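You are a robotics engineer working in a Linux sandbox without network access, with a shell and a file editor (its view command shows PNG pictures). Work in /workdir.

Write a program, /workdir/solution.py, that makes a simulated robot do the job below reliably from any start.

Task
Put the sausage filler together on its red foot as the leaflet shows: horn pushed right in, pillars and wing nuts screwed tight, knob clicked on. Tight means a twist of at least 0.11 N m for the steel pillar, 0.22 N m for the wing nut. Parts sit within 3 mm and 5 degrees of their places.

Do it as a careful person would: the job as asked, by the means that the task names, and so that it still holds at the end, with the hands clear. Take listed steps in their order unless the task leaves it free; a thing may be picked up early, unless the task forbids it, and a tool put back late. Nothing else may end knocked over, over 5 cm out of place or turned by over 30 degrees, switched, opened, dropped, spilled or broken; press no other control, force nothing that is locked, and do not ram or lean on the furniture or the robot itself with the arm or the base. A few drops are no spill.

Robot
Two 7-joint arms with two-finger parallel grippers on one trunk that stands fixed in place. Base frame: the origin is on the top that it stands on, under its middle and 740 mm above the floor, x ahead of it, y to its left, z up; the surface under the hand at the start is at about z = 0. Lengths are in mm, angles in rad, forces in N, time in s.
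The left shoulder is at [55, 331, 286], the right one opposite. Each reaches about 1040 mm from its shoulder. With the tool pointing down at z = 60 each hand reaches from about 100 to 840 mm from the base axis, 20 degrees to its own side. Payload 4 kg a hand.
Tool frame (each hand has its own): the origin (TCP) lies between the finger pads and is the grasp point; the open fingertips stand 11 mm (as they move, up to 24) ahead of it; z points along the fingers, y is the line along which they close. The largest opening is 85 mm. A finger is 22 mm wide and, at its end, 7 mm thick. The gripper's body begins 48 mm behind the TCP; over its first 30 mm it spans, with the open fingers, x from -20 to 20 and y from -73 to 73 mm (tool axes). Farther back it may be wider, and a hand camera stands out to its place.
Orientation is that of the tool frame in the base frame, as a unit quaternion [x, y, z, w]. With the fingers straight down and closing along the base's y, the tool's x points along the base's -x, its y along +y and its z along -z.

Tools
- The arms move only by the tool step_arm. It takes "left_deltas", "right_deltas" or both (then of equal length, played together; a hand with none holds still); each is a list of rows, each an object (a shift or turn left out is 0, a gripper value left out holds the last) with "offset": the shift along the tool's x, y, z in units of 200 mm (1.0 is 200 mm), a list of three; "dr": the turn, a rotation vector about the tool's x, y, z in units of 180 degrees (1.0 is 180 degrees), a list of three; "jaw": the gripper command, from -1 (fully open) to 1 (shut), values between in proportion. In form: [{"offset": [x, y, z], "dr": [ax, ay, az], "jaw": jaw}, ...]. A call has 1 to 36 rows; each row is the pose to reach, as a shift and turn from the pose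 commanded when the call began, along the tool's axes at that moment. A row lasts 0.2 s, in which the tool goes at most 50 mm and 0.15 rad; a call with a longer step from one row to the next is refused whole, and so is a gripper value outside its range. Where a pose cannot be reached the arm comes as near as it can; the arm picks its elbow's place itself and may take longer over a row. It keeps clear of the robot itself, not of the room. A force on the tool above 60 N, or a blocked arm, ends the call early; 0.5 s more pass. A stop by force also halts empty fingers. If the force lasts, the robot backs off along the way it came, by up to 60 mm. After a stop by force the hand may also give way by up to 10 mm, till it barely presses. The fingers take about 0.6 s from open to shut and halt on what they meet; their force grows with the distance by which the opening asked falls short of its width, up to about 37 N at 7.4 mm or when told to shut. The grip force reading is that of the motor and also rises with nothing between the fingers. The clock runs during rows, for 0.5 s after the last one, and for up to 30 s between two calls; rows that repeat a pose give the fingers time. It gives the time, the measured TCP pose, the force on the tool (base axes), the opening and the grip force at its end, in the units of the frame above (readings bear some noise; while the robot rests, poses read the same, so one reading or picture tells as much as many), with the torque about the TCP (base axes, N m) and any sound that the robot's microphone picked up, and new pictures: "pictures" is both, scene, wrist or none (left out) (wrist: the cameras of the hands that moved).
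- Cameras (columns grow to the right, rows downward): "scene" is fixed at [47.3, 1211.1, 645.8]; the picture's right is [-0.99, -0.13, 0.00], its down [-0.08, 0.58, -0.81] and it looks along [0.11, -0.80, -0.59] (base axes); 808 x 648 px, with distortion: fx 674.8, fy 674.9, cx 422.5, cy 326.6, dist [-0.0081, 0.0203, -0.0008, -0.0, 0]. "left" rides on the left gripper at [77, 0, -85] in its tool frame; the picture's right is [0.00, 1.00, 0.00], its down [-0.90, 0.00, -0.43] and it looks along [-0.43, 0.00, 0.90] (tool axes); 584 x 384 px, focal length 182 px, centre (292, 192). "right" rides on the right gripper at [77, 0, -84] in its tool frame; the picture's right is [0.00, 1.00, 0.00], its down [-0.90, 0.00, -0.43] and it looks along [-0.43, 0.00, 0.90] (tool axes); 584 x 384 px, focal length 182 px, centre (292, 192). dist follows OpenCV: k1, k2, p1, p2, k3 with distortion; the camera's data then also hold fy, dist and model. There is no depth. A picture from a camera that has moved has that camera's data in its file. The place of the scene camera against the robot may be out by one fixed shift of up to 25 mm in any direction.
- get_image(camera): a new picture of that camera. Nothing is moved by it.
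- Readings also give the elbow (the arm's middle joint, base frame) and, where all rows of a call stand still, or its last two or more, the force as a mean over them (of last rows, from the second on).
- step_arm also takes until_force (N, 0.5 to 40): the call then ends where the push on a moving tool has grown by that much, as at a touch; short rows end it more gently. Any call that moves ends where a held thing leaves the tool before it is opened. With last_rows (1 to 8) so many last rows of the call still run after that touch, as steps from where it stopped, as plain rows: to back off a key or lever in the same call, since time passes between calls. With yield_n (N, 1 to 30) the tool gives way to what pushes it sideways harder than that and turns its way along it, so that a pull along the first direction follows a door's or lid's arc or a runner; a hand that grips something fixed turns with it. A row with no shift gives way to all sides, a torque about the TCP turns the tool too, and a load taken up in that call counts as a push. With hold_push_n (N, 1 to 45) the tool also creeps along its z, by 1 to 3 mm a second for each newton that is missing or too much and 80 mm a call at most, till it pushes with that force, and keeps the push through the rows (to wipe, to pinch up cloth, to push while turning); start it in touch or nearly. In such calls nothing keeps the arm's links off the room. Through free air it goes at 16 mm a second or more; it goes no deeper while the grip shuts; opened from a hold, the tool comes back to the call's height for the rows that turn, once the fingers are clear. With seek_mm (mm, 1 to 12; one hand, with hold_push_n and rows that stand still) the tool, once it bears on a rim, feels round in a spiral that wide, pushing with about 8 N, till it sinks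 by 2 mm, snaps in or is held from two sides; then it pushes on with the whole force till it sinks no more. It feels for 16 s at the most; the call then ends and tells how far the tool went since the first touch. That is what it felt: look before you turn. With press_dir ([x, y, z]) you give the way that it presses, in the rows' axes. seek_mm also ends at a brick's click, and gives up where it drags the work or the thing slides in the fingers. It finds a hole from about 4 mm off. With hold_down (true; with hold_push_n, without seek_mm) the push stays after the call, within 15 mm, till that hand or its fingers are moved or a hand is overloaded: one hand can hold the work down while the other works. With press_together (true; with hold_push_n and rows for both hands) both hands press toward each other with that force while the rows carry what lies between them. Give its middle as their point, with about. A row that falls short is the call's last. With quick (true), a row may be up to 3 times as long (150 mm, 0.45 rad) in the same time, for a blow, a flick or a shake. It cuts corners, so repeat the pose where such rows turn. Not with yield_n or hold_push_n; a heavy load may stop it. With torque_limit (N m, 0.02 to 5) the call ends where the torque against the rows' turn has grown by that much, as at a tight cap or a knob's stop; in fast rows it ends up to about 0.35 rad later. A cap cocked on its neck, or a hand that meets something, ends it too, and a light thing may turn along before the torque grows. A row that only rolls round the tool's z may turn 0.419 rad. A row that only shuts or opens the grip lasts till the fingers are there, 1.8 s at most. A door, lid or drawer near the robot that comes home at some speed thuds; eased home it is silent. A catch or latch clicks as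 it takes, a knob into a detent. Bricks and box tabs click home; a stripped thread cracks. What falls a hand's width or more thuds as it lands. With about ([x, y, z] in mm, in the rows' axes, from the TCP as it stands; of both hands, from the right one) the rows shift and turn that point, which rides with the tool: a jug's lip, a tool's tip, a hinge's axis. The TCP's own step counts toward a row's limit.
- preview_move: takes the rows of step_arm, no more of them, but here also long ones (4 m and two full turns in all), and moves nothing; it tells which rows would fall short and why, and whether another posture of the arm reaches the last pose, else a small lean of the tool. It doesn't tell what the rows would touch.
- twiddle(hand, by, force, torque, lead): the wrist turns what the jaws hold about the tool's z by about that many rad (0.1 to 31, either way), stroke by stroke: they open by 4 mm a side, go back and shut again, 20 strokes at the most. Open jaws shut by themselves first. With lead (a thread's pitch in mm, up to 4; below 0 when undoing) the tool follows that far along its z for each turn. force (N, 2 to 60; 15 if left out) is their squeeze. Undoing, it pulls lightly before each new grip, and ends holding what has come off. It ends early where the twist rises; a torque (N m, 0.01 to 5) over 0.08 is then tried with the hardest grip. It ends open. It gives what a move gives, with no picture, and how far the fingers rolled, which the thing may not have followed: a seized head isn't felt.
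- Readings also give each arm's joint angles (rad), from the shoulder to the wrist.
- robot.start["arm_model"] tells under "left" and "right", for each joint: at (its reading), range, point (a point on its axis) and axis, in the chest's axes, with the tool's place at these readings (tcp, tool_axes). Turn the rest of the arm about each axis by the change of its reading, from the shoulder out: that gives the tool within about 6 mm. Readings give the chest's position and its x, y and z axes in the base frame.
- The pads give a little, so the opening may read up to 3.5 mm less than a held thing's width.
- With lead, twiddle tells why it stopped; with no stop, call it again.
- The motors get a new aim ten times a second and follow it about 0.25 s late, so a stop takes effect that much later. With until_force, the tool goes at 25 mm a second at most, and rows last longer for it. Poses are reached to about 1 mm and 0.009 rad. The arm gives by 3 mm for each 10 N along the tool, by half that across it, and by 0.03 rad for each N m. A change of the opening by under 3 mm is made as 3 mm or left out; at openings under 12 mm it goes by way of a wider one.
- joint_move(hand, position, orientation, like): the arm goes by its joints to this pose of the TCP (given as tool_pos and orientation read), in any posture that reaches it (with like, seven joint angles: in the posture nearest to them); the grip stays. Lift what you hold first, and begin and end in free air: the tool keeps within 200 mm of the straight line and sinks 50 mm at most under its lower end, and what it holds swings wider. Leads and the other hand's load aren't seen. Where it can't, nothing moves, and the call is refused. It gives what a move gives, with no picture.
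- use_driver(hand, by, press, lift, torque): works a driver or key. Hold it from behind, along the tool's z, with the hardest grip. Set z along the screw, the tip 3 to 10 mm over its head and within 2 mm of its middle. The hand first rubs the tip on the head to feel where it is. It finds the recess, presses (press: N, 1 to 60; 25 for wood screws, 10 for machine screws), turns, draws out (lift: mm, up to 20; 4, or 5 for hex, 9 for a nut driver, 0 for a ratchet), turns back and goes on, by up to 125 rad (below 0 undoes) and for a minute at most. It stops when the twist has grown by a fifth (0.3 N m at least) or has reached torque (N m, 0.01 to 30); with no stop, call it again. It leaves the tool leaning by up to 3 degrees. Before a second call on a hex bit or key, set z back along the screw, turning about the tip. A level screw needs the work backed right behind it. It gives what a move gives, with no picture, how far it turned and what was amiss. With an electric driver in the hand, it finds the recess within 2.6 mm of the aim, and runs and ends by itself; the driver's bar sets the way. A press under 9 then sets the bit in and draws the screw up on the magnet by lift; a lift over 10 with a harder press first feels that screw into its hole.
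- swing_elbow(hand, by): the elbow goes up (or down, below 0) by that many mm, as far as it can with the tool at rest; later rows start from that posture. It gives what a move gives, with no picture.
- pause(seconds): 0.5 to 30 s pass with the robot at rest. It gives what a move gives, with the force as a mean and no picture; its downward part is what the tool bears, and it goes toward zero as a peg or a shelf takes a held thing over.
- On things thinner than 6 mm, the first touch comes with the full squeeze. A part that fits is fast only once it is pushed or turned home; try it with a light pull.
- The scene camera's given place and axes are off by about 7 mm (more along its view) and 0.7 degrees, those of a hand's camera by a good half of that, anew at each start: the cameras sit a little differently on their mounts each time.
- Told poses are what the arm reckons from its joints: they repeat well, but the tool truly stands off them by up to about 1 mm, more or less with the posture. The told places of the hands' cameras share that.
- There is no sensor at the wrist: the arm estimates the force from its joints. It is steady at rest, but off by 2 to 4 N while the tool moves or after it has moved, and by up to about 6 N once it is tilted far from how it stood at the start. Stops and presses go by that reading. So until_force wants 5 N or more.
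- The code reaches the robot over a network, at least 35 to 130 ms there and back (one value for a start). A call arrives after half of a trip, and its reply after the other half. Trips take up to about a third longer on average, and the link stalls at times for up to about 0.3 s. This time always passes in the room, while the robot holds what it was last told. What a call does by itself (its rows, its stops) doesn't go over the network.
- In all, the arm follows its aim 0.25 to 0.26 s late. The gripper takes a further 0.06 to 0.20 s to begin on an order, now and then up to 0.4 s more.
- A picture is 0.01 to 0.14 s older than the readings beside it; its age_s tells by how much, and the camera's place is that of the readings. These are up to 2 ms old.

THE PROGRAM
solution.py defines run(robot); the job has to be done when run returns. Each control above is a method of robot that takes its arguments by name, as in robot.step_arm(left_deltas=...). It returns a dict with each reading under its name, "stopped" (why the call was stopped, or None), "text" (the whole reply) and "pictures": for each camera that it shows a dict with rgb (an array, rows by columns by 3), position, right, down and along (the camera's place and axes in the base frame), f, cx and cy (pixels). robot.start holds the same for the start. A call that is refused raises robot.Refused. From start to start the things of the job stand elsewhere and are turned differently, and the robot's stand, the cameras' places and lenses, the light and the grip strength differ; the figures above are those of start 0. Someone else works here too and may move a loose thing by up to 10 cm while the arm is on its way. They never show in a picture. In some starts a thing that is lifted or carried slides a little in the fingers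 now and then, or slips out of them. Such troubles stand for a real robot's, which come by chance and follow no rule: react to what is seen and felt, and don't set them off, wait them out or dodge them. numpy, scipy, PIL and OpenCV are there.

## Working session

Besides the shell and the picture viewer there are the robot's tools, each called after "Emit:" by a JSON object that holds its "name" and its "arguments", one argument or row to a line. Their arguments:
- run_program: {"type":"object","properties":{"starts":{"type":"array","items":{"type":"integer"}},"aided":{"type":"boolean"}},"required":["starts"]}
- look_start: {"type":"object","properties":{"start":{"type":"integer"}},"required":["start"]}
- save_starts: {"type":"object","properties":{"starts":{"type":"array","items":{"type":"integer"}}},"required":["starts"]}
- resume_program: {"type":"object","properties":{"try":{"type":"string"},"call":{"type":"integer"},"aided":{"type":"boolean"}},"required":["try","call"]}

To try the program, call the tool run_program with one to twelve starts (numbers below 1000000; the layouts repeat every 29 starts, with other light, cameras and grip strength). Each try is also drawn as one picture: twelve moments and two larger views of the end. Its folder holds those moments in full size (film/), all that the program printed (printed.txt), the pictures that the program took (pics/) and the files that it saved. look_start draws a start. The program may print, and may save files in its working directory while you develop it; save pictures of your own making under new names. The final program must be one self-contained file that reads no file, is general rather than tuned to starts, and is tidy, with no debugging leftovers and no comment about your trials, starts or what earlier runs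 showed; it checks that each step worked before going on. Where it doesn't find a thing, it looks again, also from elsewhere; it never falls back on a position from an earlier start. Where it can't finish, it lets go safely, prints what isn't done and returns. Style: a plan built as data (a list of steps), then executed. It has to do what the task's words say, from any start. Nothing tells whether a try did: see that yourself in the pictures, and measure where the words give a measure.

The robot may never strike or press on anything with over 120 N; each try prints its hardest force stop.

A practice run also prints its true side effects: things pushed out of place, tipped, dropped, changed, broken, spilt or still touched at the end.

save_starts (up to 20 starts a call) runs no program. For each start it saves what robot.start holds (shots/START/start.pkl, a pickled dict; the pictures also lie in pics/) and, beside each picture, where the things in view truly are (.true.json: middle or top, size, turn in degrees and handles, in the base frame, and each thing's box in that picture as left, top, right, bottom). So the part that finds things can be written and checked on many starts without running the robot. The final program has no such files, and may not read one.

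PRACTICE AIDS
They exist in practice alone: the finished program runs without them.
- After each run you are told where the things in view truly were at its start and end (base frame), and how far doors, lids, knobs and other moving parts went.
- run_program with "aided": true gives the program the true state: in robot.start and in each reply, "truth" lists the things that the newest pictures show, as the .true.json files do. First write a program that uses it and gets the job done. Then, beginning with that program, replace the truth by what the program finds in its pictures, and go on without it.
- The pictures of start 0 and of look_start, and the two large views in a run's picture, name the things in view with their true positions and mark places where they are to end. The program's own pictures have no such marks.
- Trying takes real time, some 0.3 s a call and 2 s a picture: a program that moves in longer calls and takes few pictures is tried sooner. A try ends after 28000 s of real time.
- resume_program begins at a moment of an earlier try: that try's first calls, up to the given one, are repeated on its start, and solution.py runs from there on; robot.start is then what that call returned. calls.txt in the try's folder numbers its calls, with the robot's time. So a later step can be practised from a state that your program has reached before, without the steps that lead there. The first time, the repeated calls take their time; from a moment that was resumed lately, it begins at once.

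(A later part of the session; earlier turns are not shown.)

View /workdir/dev/out/a.png

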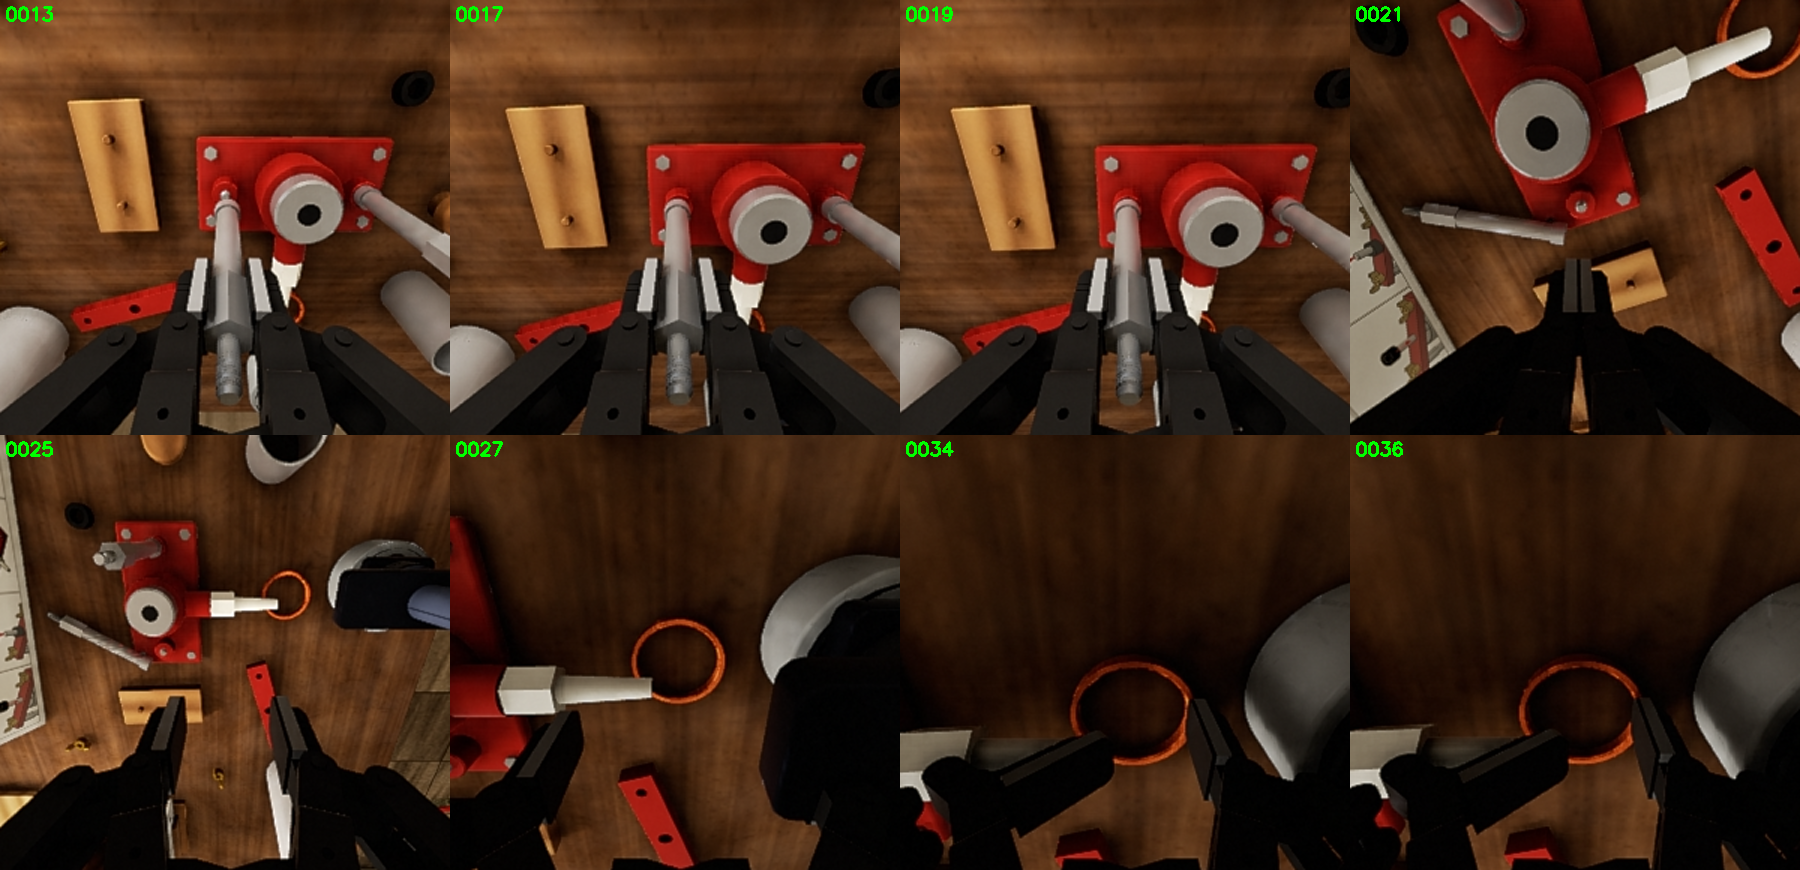

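```bash
cd /workdir && ls && wc -l src/*.py dev/*.py && ls runs
```

```text
dev
pics
runs
shots
solution.py
src
start0
   15 src/00_head.py
  142 src/10_geometry.py
   57 src/20_parts.py
  142 src/30_vision.py
  107 src/40_arm.py
    7 dev/build.py
   24 dev/e1.py
   68 dev/explore_lib.py
   19 dev/geo.py
   12 dev/lib.py
   15 dev/m_foot.py
   38 dev/m_parts.py
   14 dev/sheet.py
   29 dev/spy.py
   17 dev/t.py
   68 dev/vis.py
   17 dev/x1.py
   44 dev/xlib.py
  835 total
002_start1
004_start7
005_start21
006_start21
007_start21
008_start0
009_start21
010_start21
011_start21
012_start21
013_start21
```

```bash
cd /workdir && cat src/00_head.py src/10_geometry.py src/20_parts.py
```

```text
"""Put the sausage filler together on its red foot, in the order of the leaflet.

Lengths are in mm, angles in rad, forces in N; places are in the robot's base frame.
"""
from collections import namedtuple
from dataclasses import dataclass
from functools import cached_property

import cv2
import numpy as np
from scipy.spatial import ConvexHull
from scipy.spatial.transform import Rotation

PI = np.pi
X, Y, Z = np.eye(3)
# ------------------------------------------------------------------ geometry

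def wrap(angle, period=2 * PI):
    return (angle + period / 2) % period - period / 2


def turn(vector):
    return Rotation.from_rotvec(vector).as_matrix()


def turn_of(matrix):
    return Rotation.from_matrix(matrix).as_rotvec()


def heading(yaw):
    return np.array([np.cos(yaw), np.sin(yaw), 0.0])


def bearing(vector):
    return np.arctan2(vector[1], vector[0])


def length(vector):
    return np.linalg.norm(vector, axis=-1)


class Pose(namedtuple("Pose", "p R")):
    """A place p and axes R (as columns)."""

    def __matmul__(self, other):
        return Pose(self.apply(other.p), self.R @ other.R)

    def apply(self, points):
        return np.asarray(points, float) @ self.R.T + self.p

    def inverse(self):
        return Pose(-self.p @ self.R, self.R.T)

    def moved(self, shift):
        return Pose(self.p + shift, self.R)

    def at_height(self, z):
        return self.moved((z - self.p[2]) * Z)

    def nudged(self, change, about=(0, 0, 0)):
        """Shifted by change[:3], and turned by change[3:] about a point of its own."""
        R = turn(change[3:]) @ self.R
        return Pose(self.apply(about) + change[:3] - R @ about, R)

    @property
    def yaw(self):
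        return np.arctan2(-self.R[0, 1], self.R[1, 1])


def upright(x, y, z=0.0, yaw=0.0):
    return Pose(np.array([x, y, z], float), turn(yaw * Z))


def pointing_down(yaw, tilt=0.0):
    """Tool axes whose camera faces along yaw; a tilt swings the fingers to the camera's side."""
    return turn(yaw * Z) @ np.diag([-1.0, 1.0, -1.0]) @ turn(tilt * Y)


class Solid:
    """A convex piece between two polygons, with sample points along its edges."""

    def __init__(self, lower, upper, outlined=True, opaque=True):
        self.corners = np.vstack([lower, upper])
        self.planes = np.unique(ConvexHull(self.corners).equations.round(5), axis=0)
        self.outlined, self.opaque = outlined, opaque

    def edges(self, spacing):
        """Rows of point, direction and the normals of the two faces that meet there."""
        lower, upper = np.split(self.corners, 2)
        pairs = [(lower, np.roll(lower, 1, 0)), (upper, np.roll(upper, 1, 0)), (lower, upper)]
        for starts, ends in pairs if self.opaque else pairs[1:2]:
            for a, b in zip(starts, ends):
                touching = np.abs(self.planes @ np.append((a + b) / 2, 1)) < 0.01
                faces = self.planes[touching, :3]
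                other = faces[np.argmin(faces @ faces[0])]
                normals = (faces[0], other) if self.opaque else (self.top, self.top)
                count = max(1, round(length(b - a) / spacing))
                for t in (np.arange(count) + 0.5) / count:
                    yield np.r_[a + t * (b - a), (b - a) / length(b - a), *normals]

    @property
    def top(self):
        lower, upper = np.split(self.corners, 2)
        axis = upper.mean(0) - lower.mean(0)
        return axis / length(axis)

    def hides(self, points, eye):
        """Which of the points lie behind or inside this piece, as seen from the eye."""
        depth = points @ self.planes[:, :3].T + self.planes[:, 3] + 0.4
        slope = (eye - points) @ self.planes[:, :3].T
        share = -depth / np.where(np.abs(slope) < 1e-9, 1e-9, slope)
        enters = np.where(slope < 0, share, 0).max(1)
        leaves = np.where(slope >= 0, share, 1).min(1)
        return enters < leaves


def rod(radius, start, end, end_radius=None, sides=32, at=(0, 0), along=Z, **options):
    """A cylinder, cone or prism; along=X lays it down, and at is then (y, z)."""
    angles = 2 * PI * np.arange(sides) / sides
    ring = np.c_[np.cos(angles), np.sin(angles)]
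    order = [0, 1, 2] if along is Z else [2, 0, 1]
    ends = [(radius, start), (end_radius or radius, end)]
    return Solid(*[np.c_[r * ring + at, np.full(sides, h)][:, order] for r, h in ends], **options)


def hole(radius, height, **options):
    return rod(radius, height - 1, height, opaque=False, **options)


def box(xs, ys, zs, **options):
    outline = [(xs[0], ys[0]), (xs[1], ys[0]), (xs[1], ys[1]), (xs[0], ys[1])]
    return Solid(*[np.array([(x, y, z) for x, y in outline], float) for z in zs], **options)


class Shape:
    """A thing made of convex pieces."""

    def __init__(self, *solids, spacing=2.5):
        self.solids, self.spacing = solids, spacing

    @cached_property
    def edges(self):
        return np.array([row for solid in self.solids if solid.outlined
                         for row in solid.edges(self.spacing)])

    def hides(self, points, eye):
        return np.any([solid.hides(points, eye) for solid in self.solids if solid.opaque], axis=0)

    def outline(self, eye):
        """Points and directions of the edges that show from the eye, in the shape's own axes."""
        points, directions, first, second = np.split(self.edges, 4, axis=1)
        facing = [((eye - points) * normal).sum(1) > 0 for normal in (first, second)]
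        cosine = (first * second).sum(1)
        sharp = (cosine < 0.8) | (cosine > 0.9999)
        shows = (facing[0] ^ facing[1]) | (sharp & facing[0])
        shows[shows] = ~self.hides(points[shows], eye)
        return points[shows], directions[shows]
# ------------------------------------------------------------------ the kit

STUD_SPAN = 62.0
SOCKET_FACE, SOCKET_HEIGHT = -62.0, 34.0
BOSS_TOP, STUD_TOP, SHOULDER, SPIGOT_TOP = 30.0, 37.5, 54.0, 74.0
BLOCK_TOP, PIN_SPAN = 16.0, 30.0


def wing(side):
    outline = [(7.3, 1.8), (18.8, 8.4), (18.8, 20.5), (12.5, 20.5), (7.3, 10)]
    return Solid(*[np.array([(side * x, y, z) for x, z in outline]) for y in (-1.8, 1.8)])


FOOT = Shape(
    box((-46, 46), (-87.7, 87.7), (0, 9.5)),
    rod(34, 9.5, SHOULDER, outlined=False),
    rod(25.9, SHOULDER, SPIGOT_TOP - 1.3),
    hole(9, SPIGOT_TOP),
    rod(15, SOCKET_FACE, -30, at=(0, SOCKET_HEIGHT), along=X),
    *[rod(12, 9.5, BOSS_TOP, at=(0, y), outlined=False) for y in (-STUD_SPAN, STUD_SPAN)],
    *[rod(3.8, BOSS_TOP, STUD_TOP, at=(0, y), sides=16) for y in (-STUD_SPAN, STUD_SPAN)],
    *[rod(6, 9.5, 14, at=(x, y), sides=6) for x in (-33, 33) for y in (-75, 75)])
HORN = Shape(rod(5.7, -51, 1.5, 8.2, at=(0, 12.5), along=X),
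             rod(14.6, 1.5, 27, sides=6, at=(0, 12.5), along=X),
             rod(9.1, 27, 51, at=(0, 12.5), along=X))
PILLAR = Shape(rod(9.7, 0, 10), rod(7.6, 10, 93), rod(9.9, 93, 123.3, sides=6),
               rod(3.8, 123.3, 144.4, sides=16))
BLOCK = Shape(box((-60, 60), (-30, 30), (0, BLOCK_TOP)))
RING = Shape(rod(30, 0, 8), hole(26.3, 8))
BARREL = Shape(rod(29, 0, 90), hole(26, 90))
PISTON = Shape(rod(25.6, 0, 14), rod(6, 14, 132, sides=16))
CROSSBAR = Shape(box((-78, 78), (-14, 14), (0, 14)), hole(6.6, 14),
                 *[hole(4.5, 14, at=(x, 0), sides=16) for x in (-STUD_SPAN, STUD_SPAN)])
NUT = Shape(rod(9.1, 0, 10), hole(4.2, 10, sides=16), wing(1), wing(-1), spacing=1.5)
BUFFER = Shape(rod(13, 0, 14), hole(7.4, 14))
KNOB = Shape(rod(13, 0, 19), rod(21, 19, 30), rod(21, 30, 33, 18))


def fingertip(opening):
    """How far the fingertips stand ahead of the TCP."""
    return np.sqrt(57 ** 2 - (opening / 2 - 6.3) ** 2) - 33


def hand_boxes(opening):
    """The hand as boxes (x range, y range, z range) in the tool's axes."""
    half, tip = opening / 2, fingertip(opening)
    finger = [((-11, 11), (half, half + 11), (tip - 38, tip)),
              ((-15, 15), (half - 2, half + 26), (tip - 60, tip - 40)),
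              ((-19, 19), (0, 62 + half / 4), (-104, -62)),
              ((-19, 19), (0, half + 31), (-62, tip - 58))]
    mirrored = [(xs, (-ys[1], -ys[0]), zs) for xs, ys, zs in finger]
    return finger + mirrored + [((-20, 20), (-30, 30), (-62, -48)),
                                ((-53, -30), (-15, 15), (-121, -85)),
                                ((-40, 40), (-40, 40), (-260, -100)),
                                ((60, 100), (-15, 15), (-125, -83)),
                                ((30, 82), (-47, 47), (-172, -143)),
                                ((-60, 60), (-60, 60), (-360, -260))]
```

```bash
cd /workdir && cat src/30_vision.py src/40_arm.py
```

```text
# ------------------------------------------------------------------ pictures

LENS_SPREAD = np.array([3, 3, 3, 0.006, 0.006, 0.006])
ON_TABLE = np.array([20, 20, 0, 0, 0, 0.5])
ROUND_ON_TABLE = np.array([20, 20, 0, 0, 0, 0])

Fit = namedtuple("Fit", "pose support")


class Lens:
    """Where a hand's camera sits: its told mount, and the error of that mount."""

    def __init__(self):
        self.error = np.zeros(6)
        self.sightings = []
        self.mount = self.offset = None

    def note(self, tool, camera):
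        """Learn the mount, and the steady offset between told camera places and told tool places."""
        self.sightings.append((tool, camera))
        terms = np.vstack([np.c_[tool.R, np.eye(3)] for tool, _ in self.sightings] + [0.2 * np.eye(6)[3:]])
        gaps = np.concatenate([camera.p - tool.p for tool, camera in self.sightings] + [np.zeros(3)])
        place, self.offset = np.split(np.linalg.lstsq(terms, gaps, rcond=None)[0], 2)
        axes = Rotation.from_matrix([tool.R.T @ camera.R for tool, camera in self.sightings])
        self.mount = Pose(place, axes.mean().as_matrix())


class View:
    """One picture of a hand's camera."""

    def __init__(self, picture, lens, tool, opening):
        axes = np.c_[picture["right"], picture["down"], picture["along"]]
        self.told = Pose(np.array(picture["position"], float), Rotation.from_matrix(axes).as_matrix())
        self.focal = picture["f"]
        self.centre = np.array([picture["cx"], picture["cy"]]) - 0.5
        self.image = cv2.GaussianBlur(picture["rgb"].astype(np.float32), (0, 0), 0.6)
        self.lens, self.opening = lens, opening
        lens.note(tool, self.told)

    @property
    def tool(self):
        return self.told.moved(-self.lens.offset) @ self.lens.mount.inverse()

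    def camera(self, change=0):
        error = self.lens.error + change
        return self.told.moved(-self.lens.offset) @ Pose(error[:3], turn(error[3:]))

    def project(self, points, change=0):
        local = self.camera(change).inverse().apply(points)
        return self.centre + self.focal * local[..., :2] / np.maximum(local[..., 2:], 1)

    def sample(self, image, pixels, how=cv2.INTER_LINEAR):
        """The image's values at rows or grids of pixels; 0 outside it."""
        grid = np.atleast_3d(pixels.T).T.astype(np.float32)
        values = cv2.remap(image, grid, None, how)
        return values if pixels.ndim == 3 else values[0]

    @cached_property
    def fingers(self):
        return Shape(*[box(*np.add(ranges, (-1.2, 1.2))) for ranges in hand_boxes(self.opening)[:9]])

    def shows(self, points):
        """Which points lie in the picture, and not behind the fingers."""
        pixels = self.project(points)
        inside = np.all((pixels > 3) & (pixels < np.array(self.image.shape[1::-1]) - 4), axis=1)
        to_tool = self.tool.inverse()
        return inside & ~self.fingers.hides(to_tool.apply(points), to_tool.apply(self.camera().p))

    def outline(self, shape, pose, screens=()):
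        """The shape's edge points that show here, with their pixels and normals in the picture."""
        eye = self.camera().p
        points, directions = shape.outline(pose.inverse().apply(eye))
        shown = self.shows(pose.apply(points))
        for screen, where in screens:
            shown &= ~screen.hides((where.inverse() @ pose).apply(points), where.inverse().apply(eye))
        points, directions = points[shown], directions[shown]
        pixels = self.project(pose.apply(points))
        along = self.project(pose.apply(points + 0.1 * directions)) - pixels
        return points, pixels, along[:, ::-1] * (1, -1) / (length(along)[:, None] + 1e-9)

    def edges_near(self, pixels, normals, reach):
        """For each pixel, how far along its normal the best edge lies, and how clear it is (0 to 1)."""
        if not len(pixels):
            return np.zeros(0), np.zeros(0)
        steps = np.arange(-reach - 1, reach + 1.01, 0.5)
        profile = self.sample(self.image, pixels[:, None] + steps[:, None] * normals[:, None], cv2.INTER_CUBIC)
        slope = length(profile[:, 2:] - profile[:, :-2])
        before, here, after, steps = slope[:, :-2], slope[:, 1:-1], slope[:, 2:], steps[2:-2]
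        merit = here * (here >= before) * (here >= after) * np.exp(-0.5 * (steps / reach) ** 2)
        best = np.arange(len(pixels)), merit.argmax(1)
        bend = np.minimum(before[best] - 2 * here[best] + after[best], -1e-6)
        offsets = steps[best[1]] + np.clip(0.25 * (before[best] - after[best]) / bend, -0.5, 0.5)
        contrast = (merit[best] > 0) * here[best] / (profile.mean((1, 2)) + 20)
        return offsets, contrast ** 2 / (contrast ** 2 + 0.15 ** 2)


def support(shape, pose, views, screens=()):
    """The share of the shape's outline that lies on edges in the pictures."""
    found = [view.edges_near(*view.outline(shape, pose, screens)[1:], 2) for view in views]
    offsets, clearness = np.hstack(found)
    return (clearness * np.exp(-0.5 * (offsets / 0.7) ** 2)).sum() / (len(offsets) + 10)


def fit(shape, pose, views, spread, reaches=(6, 4, 2.5, 1.5, 1.5), axes=np.eye(3), about=(0, 0, 0),
        screens=(), lens=None):
    """Lay the shape's outline on the edges in the pictures.

    spread tells how far the pose may be off, along and about the given axes. With a lens, that
    camera's place on the hand is corrected too. Screens are (shape, pose) of things in the way.
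    """
    spread = np.r_[spread, LENS_SPREAD * (lens is not None)]
    free = np.flatnonzero(spread)
    drift = np.r_[np.zeros(6), lens.error if lens else np.zeros(6)]

    def changed(change):
        return pose.nudged(np.r_[axes @ change[:3], axes @ change[3:6]], np.asarray(about, float))

    def misses(change):
        where = changed(change)
        return np.concatenate([((view.project(where.apply(points), change[6:]) - aims) * normals).sum(1)
                               for view, points, aims, normals, _ in matches])

    for reach in reaches:
        matches = []
        for view in views:
            points, pixels, normals = view.outline(shape, pose, screens)
            offsets, clearness = view.edges_near(pixels, normals, reach)
            matches.append((view, points, pixels + offsets[:, None] * normals, normals, clearness))
        clearness = np.concatenate([match[-1] for match in matches])
        miss = misses(np.zeros(12))
        slopes = np.array([(misses(1e-3 * spread * unit) - miss) / 1e-3 for unit in np.eye(12)[free]]).T
        step = np.zeros(len(free))
        for scale in reach * np.array([1, 0.5, 0.3, 0.3]):
            weighted = slopes.T * clearness / (1 + ((miss + slopes @ step) / scale) ** 2)
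            step = -np.linalg.solve(weighted @ slopes + np.eye(len(free)),
                                    weighted @ miss + drift[free] / spread[free])
        change = np.zeros(12)
        change[free] = step * spread[free]
        pose, drift = changed(change), drift + change
        if lens:
            lens.error = drift[6:]
    return Fit(pose, support(shape, pose, views, screens))
# ------------------------------------------------------------------ the arms

ROW_SHIFT, ROW_TURN, ROWS_PER_CALL = 45.0, 0.135, 36
WIDEST = 85.0
WRIST_BEHIND = 310.0


class Trouble(Exception):
    """A move or a check that did not work out."""


def line(start, end, shift=ROW_SHIFT):
    """Poses along the straight way from start to end."""
    change = np.r_[end.p - start.p, turn_of(end.R @ start.R.T)]
    count = int(1 + max(length(change[:3]) / shift, length(change[3:]) / ROW_TURN))
    return [start.nudged(change * (k + 1) / count) for k in range(count)]


class Rig:
    """The robot with its newest readings."""

    def __init__(self, robot):
        self.robot, self.readings = robot, robot.start
        self.arms = [Arm(self, side) for side in ("left", "right")]

    def call(self, control, **arguments):
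        try:
            reply = getattr(self.robot, control)(**arguments)
        except self.robot.Refused as refusal:
            raise Trouble(f"{control} was refused: {refusal}") from refusal
        if "left_tool_pos" in reply:
            self.readings = reply
        return reply


class Arm:
    def __init__(self, rig, side):
        self.rig, self.side, self.lens = rig, side, Lens()
        model = rig.readings["arm_model"][side]
        self.shoulder = np.r_[model["point"][0][:2], 0] + rig.readings["chest position"]
        self.roll_sign = np.sign(model["axis"][6][2])
        self.outward = np.sign(self.shoulder[1])

    def reading(self, name):
        return np.array(self.rig.readings[f"{self.side}_{name}"], float)

    @property
    def pose(self):
        return Pose(self.reading("tool_pos"), Rotation.from_quat(self.reading("orientation")).as_matrix())

    @property
    def opening(self):
        return float(self.reading("width"))

    @property
    def roll(self):
        """The last joint's angle, counted about the base's z; 0 with the camera on the far side."""
        return self.roll_sign * self.reading("joint angles")[6]

    def wrist(self, pose):
        """From the shoulder to the wrist."""
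        return pose.p - WRIST_BEHIND * pose.R[:, 2] - self.shoulder

    def roll_at(self, pose):
        return wrap(pose.yaw - bearing(self.wrist(pose)) + PI)

    def arc(self, start, end, roll):
        """Poses round the shoulder from start to end; the tool turns the way that its last joint allows."""
        swing = bearing(self.wrist(end)) - bearing(self.wrist(start))
        spin = wrap(end.yaw - start.yaw)
        spin += 2 * PI * round((self.roll_at(end) - roll + swing - spin) / (2 * PI))
        lean = turn_of(start.R.T @ turn(-spin * Z) @ end.R)
        ends = np.array([(length(d[:2]), bearing(d), d[2]) for d in (start.p - self.shoulder, end.p - self.shoulder)])
        way = length((ends[1] - ends[0]) * (1, ends[:, 0].max(), 1))
        count = int(1 + max(way / ROW_SHIFT, (abs(spin) + length(lean)) / ROW_TURN))
        shares = (np.arange(count) + 1) / count
        return [Pose(self.shoulder + radius * heading(angle) + height * Z, turn(t * spin * Z) @ start.R @ turn(t * lean))
                for t, (radius, angle, height) in zip(shares, ends[0] + shares[:, None] * (ends[1] - ends[0]))]

    def rows(self, poses, opening=None):
        jaw = {} if opening is None else {"jaw": float(np.clip(1 - 2 * opening / WIDEST, -1, 1))}
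        steps = [self.pose.inverse() @ pose for pose in poses]
        return {f"{self.side}_deltas": [
            {"offset": (step.p / 200).tolist(), "dr": (turn_of(step.R) / PI).tolist(), **jaw} for step in steps]}

    def reaches(self, poses):
        """Whether the arm can follow these poses from where it is."""
        every = len(poses) // (ROWS_PER_CALL - 1) + 1
        reply = self.rig.call("preview_move", **self.rows(poses[every - 1:-1:every] + poses[-1:]))
        return "fall short" not in reply["text"]

    def play(self, poses, opening=None, **options):
        for first in range(0, len(poses), ROWS_PER_CALL):
            reply = self.rig.call("step_arm", **self.rows(poses[first:first + ROWS_PER_CALL], opening), **options)
            if reply["stopped"]:
                break
        return reply

    def move(self, goal, shift=ROW_SHIFT, opening=None, **options):
        return self.play(line(self.pose, goal, shift), opening, **options)

    def grip(self, opening):
        return self.play([self.pose], opening)

    def look(self):
        picture = self.rig.call("get_image", camera=self.side)["pictures"][self.side]
        return View(picture, self.lens, self.pose, self.opening)
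```

```bash
cd /workdir && cat dev/build.py dev/spy.py dev/xlib.py dev/x1.py dev/lib.py dev/sheet.py
```

```text
import sys,glob
# build.py [extra files...]  -> solution.py ; without extras: the clean program
parts=[open(f).read().strip('\n') for f in sorted(glob.glob('/workdir/src/*.py'))]
txt='\n\n\n'.join(parts)+'\n'
for f in sys.argv[1:]: txt+=open(f).read()
open('/workdir/solution.py','w').write(txt)
compile(txt,'solution.py','exec')


# ---- dev only ----
import pickle as _pk, time as _tm
class Spy:
    def __init__(s,robot):
        s._r=robot; s.start=robot.start; s.Refused=robot.Refused; s.n=0; s.truth=robot.start.get('truth'); s.log=open('spy.txt','w'); s.t0=_tm.time()
        _pk.dump(robot.start,open('start.pkl','wb'))
    def __getattr__(s,name):
        f=getattr(s._r,name)
        def g(**kw):
            s.n+=1
            try: r=f(**kw)
            except s.Refused as e:
                print(s.n,name,'REFUSED',e,file=s.log,flush=True); raise
            if r.get('truth'): s.truth=r['truth']
            h=kw.get('hand') or kw.get('camera') or ('left' if 'left_deltas' in kw else 'right')
            std=('t:','left_','right_','chest','truth')
            extra=' | '.join(l for l in r['text'].split('\n') if not l.startswith(std) and 'joints allow' not in l)
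            opts={k:(len(v) if k.endswith('deltas') else v) for k,v in kw.items()}
            rd=' '.join(f"{k}={r.get(h+'_'+kk)}" for k,kk in (('p','tool_pos'),('F','ft_force'),('T','wrist_torque'),('w','width'),('g','gripper_force'))) if h+'_tool_pos' in r else ''
            q=r.get(h+'_joint angles')
            print(s.n,r.get('t'),name,opts,rd,f'q7={q[6]}' if q else '',extra,file=s.log,flush=True)
            if r.get('pictures'): _pk.dump(r,open(f'r{s.n:04d}.pkl','wb'))
            return r
        return g
def say(*a):
    print(*a); print('   #',*a,file=_SPY.log,flush=True)
np.set_printoptions(precision=2,suppress=True,linewidth=200)

def true(name,k=0):
    return [t for t in _SPY.truth if name in t['name']][k]
def tp(name,k=0,z=0,dyaw=0):
    t=true(name,k); return upright(*t['centre'][:2],z,np.radians(t['yaw']+dyaw))
def tell(arm,name):
    arm.look(); say('TRUE',[(t['centre'],t['yaw'],t['tilt'],t['foot_top_z']) for t in _SPY.truth if name in t['name']])
def fly(arm,goal,z=270,opening=None):
    s=arm.pose; up=s.at_height(max(z,s.p[2])); over=goal.at_height(max(z,goal.p[2]))
    P=line(s,up)+arm.arc(up,over,arm.roll)+line(over,goal)
    r=arm.play(P,opening); 
    if r['stopped'] or length(arm.pose.p-goal.p)>6: say('FLY short',arm.pose.p-goal.p,r['stopped'])
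def settle(arm,goal,lead=4):
    arm.move(goal.moved(2*lead*Z)); arm.move(goal.moved(lead*Z)); arm.move(goal)
    say('settle err',arm.pose.p-goal.p,turn_of(arm.pose.R@goal.R.T)*1000)
def calibrate(arm,foot):
    views=[]
    az=bearing(foot.p-arm.shoulder)
    fly(arm,Pose(foot.p+190*Z,pointing_down(az+PI-2.3)),opening=85)
    for k in (-2.3,-0.8,0.8,2.3):
        arm.play(arm.arc(arm.pose,Pose(foot.p+150*Z,pointing_down(az+PI+k)),arm.roll)); views.append(arm.look())
    f=fit(FOOT,foot,views,ON_TABLE,reaches=(8,6,4,3,2,1.5,1.5),lens=arm.lens)
    say('foot',f.pose.p,np.degrees(f.pose.yaw),f.support,'lens',arm.lens.error*[1,1,1,1e3,1e3,1e3]); return f.pose
def begin(robot):
    global _SPY
    _SPY=Spy(robot); say('keys',[k for k in robot.start if not k.startswith(('left','right'))]); return Rig(_SPY)

def inhand(arm,shape,held,about,spread=(3,0.3,0.5,0.005,0.05,0.02)):
    v=arm.look(); f=fit(shape,v.tool@held,[v],spread,axes=v.tool.R,about=about,reaches=(4,3,2,1.5,1.5)); h2=v.tool.inverse()@f.pose
    say('held',held.p,'->',h2.p,turn_of(h2.R@held.R.T)*1000,f.support); return h2
def pick(arm,shape,pose,yaw,z,opening,width,spread=ON_TABLE,off=(0,0),shut=0,dz=60):
    G=lambda q: Pose(q.apply((*off,z)),pointing_down(q.yaw+yaw))
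    fly(arm,G(pose).moved(dz*Z),opening=85)
    v=arm.look(); f=fit(shape,pose,[v],spread); say('found',pose.p,'->',f.pose.p,np.degrees(f.pose.yaw),f.support); pose=f.pose
    arm.grip(opening); settle(arm,G(pose)); arm.grip(shut); held=arm.pose.inverse()@pose; say('w',arm.opening)
    held=Pose(held.p-held.apply((*off,z))*Y,held.R)
    return held
def put(arm,name,shape,held,seat,above,about,z=290,force=6,off=(0,0,0),rot=0,look=True):
    fly(arm,(seat.moved((above+25)*Z))@held.inverse(),z=z); tell(arm,name)
    if look: held=inhand(arm,shape,held,about)
    seat=seat.moved(np.array(off,float))
    settle(arm,(seat.moved(above*Z))@held.inverse()); tell(arm,name)
    r=arm.move((seat.moved(-3*Z))@held.inverse(),shift=2,until_force=force); say('DOWN',bool(r['stopped']),(arm.pose@held).p-seat.p,arm.reading('ft_force')); tell(arm,name)
    return held
def run(robot):
    rig=begin(robot); L,R=rig.arms; arm=L
    arm.grip(40); arm.move(arm.pose.moved(120*Z))
    arm.look(); arm.lens.error=np.array([-1.48,.13,-.64,.12e-3,-1.13e-3,-.67e-3])
    foot=upright(260.1,19.75,0,-0.003)
    held=pick(arm,PILLAR,upright(247,178,16,0.05),PI,108,40,17,dz=70)
    put(arm,'steel pillar',PILLAR,held,foot@upright(0,62,BOSS_TOP),12,(0,0,108),off=(1.5,1.5,0))
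    r=rig.call('twiddle',hand='left',by=28,force=20,torque=0.16,lead=1.25); tell(arm,'steel pillar')
    arm.grip(40); arm.move(arm.pose.moved(120*Z))
    fly(arm,Pose(np.array([180,20,270.]),pointing_down(PI/2)));arm.look()
    held=pick(arm,RING,upright(104,16),PI/2,fingertip(58)+1.5,75,60,spread=ROUND_ON_TABLE,shut=64)
    for w in (61,58,55):
        arm.grip(w); say(w,arm.opening,arm.reading('gripper_force')); arm.look(); say(true('ring'))
        if arm.reading('gripper_force')>4: break
    arm.move(arm.pose.moved(30*Z)); tell(arm,'ring')
    put(arm,'ring',RING,held,foot@upright(0,0,SHOULDER,PI/2-0.7),24,(0,0,4))
    arm.grip(70); tell(arm,'ring'); arm.move(arm.pose.moved(140*Z)); tell(arm,'ring')
import sys,os,glob,pickle,json
exec(''.join(open(f).read()+'\n' for f in sorted(glob.glob('/workdir/src/*.py'))))
from sheet import sheet
np.set_printoptions(precision=2,suppress=True,linewidth=200)
def draw(v,sh,pose,size=60,zoom=5,centre=None,gamma=0.7,screens=(),extra=()):
    uv=v.outline(sh,pose,screens)[1]
    c=np.round(((uv.min(0)+uv.max(0))/2 if len(uv) else v.project(pose.p)) if centre is None else centre).astype(int); c=np.clip(c,0,[584,384])
    im=cv2.copyMakeBorder(np.clip(v.image[...,::-1],0,255).astype(np.uint8),300,300,300,300,0)[c[1]+300-size:c[1]+300+size,c[0]+300-size:c[0]+300+size]
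    im=cv2.resize((255*(im/255.)**gamma).astype(np.uint8),None,fx=zoom,fy=zoom,interpolation=cv2.INTER_CUBIC)
    for pts,col in [(uv,(0,255,0))]+[(v.outline(s,p)[1],(255,0,255)) for s,p in extra]:
        for u in (pts-c+size+0.5)*zoom-0.5: cv2.circle(im,tuple(int(x) for x in np.round(u*16)),12,col,-1,cv2.LINE_AA,4)
    return im
import cv2, numpy as np, sys
def sheet(files, cols, scale, out, labels=None):
    ims=[]
    for i,f in enumerate(files):
        im=cv2.imread(f) if isinstance(f,str) else f
        im=cv2.resize(im,None,fx=scale,fy=scale,interpolation=cv2.INTER_AREA if scale<1 else cv2.INTER_CUBIC)
        if labels: cv2.putText(im,str(labels[i]),(5,20),cv2.FONT_HERSHEY_SIMPLEX,0.6,(0,255,0),2)
        ims.append(im)
    h=max(i.shape[0] for i in ims); w=max(i.shape[1] for i in ims)
    rows=(len(ims)+cols-1)//cols
    S=np.zeros((rows*h,cols*w,3),np.uint8)
    for i,im in enumerate(ims):
        S[(i//cols)*h:(i//cols)*h+im.shape[0],(i%cols)*w:(i%cols)*w+im.shape[1]]=im
    cv2.imwrite(out,S)
```

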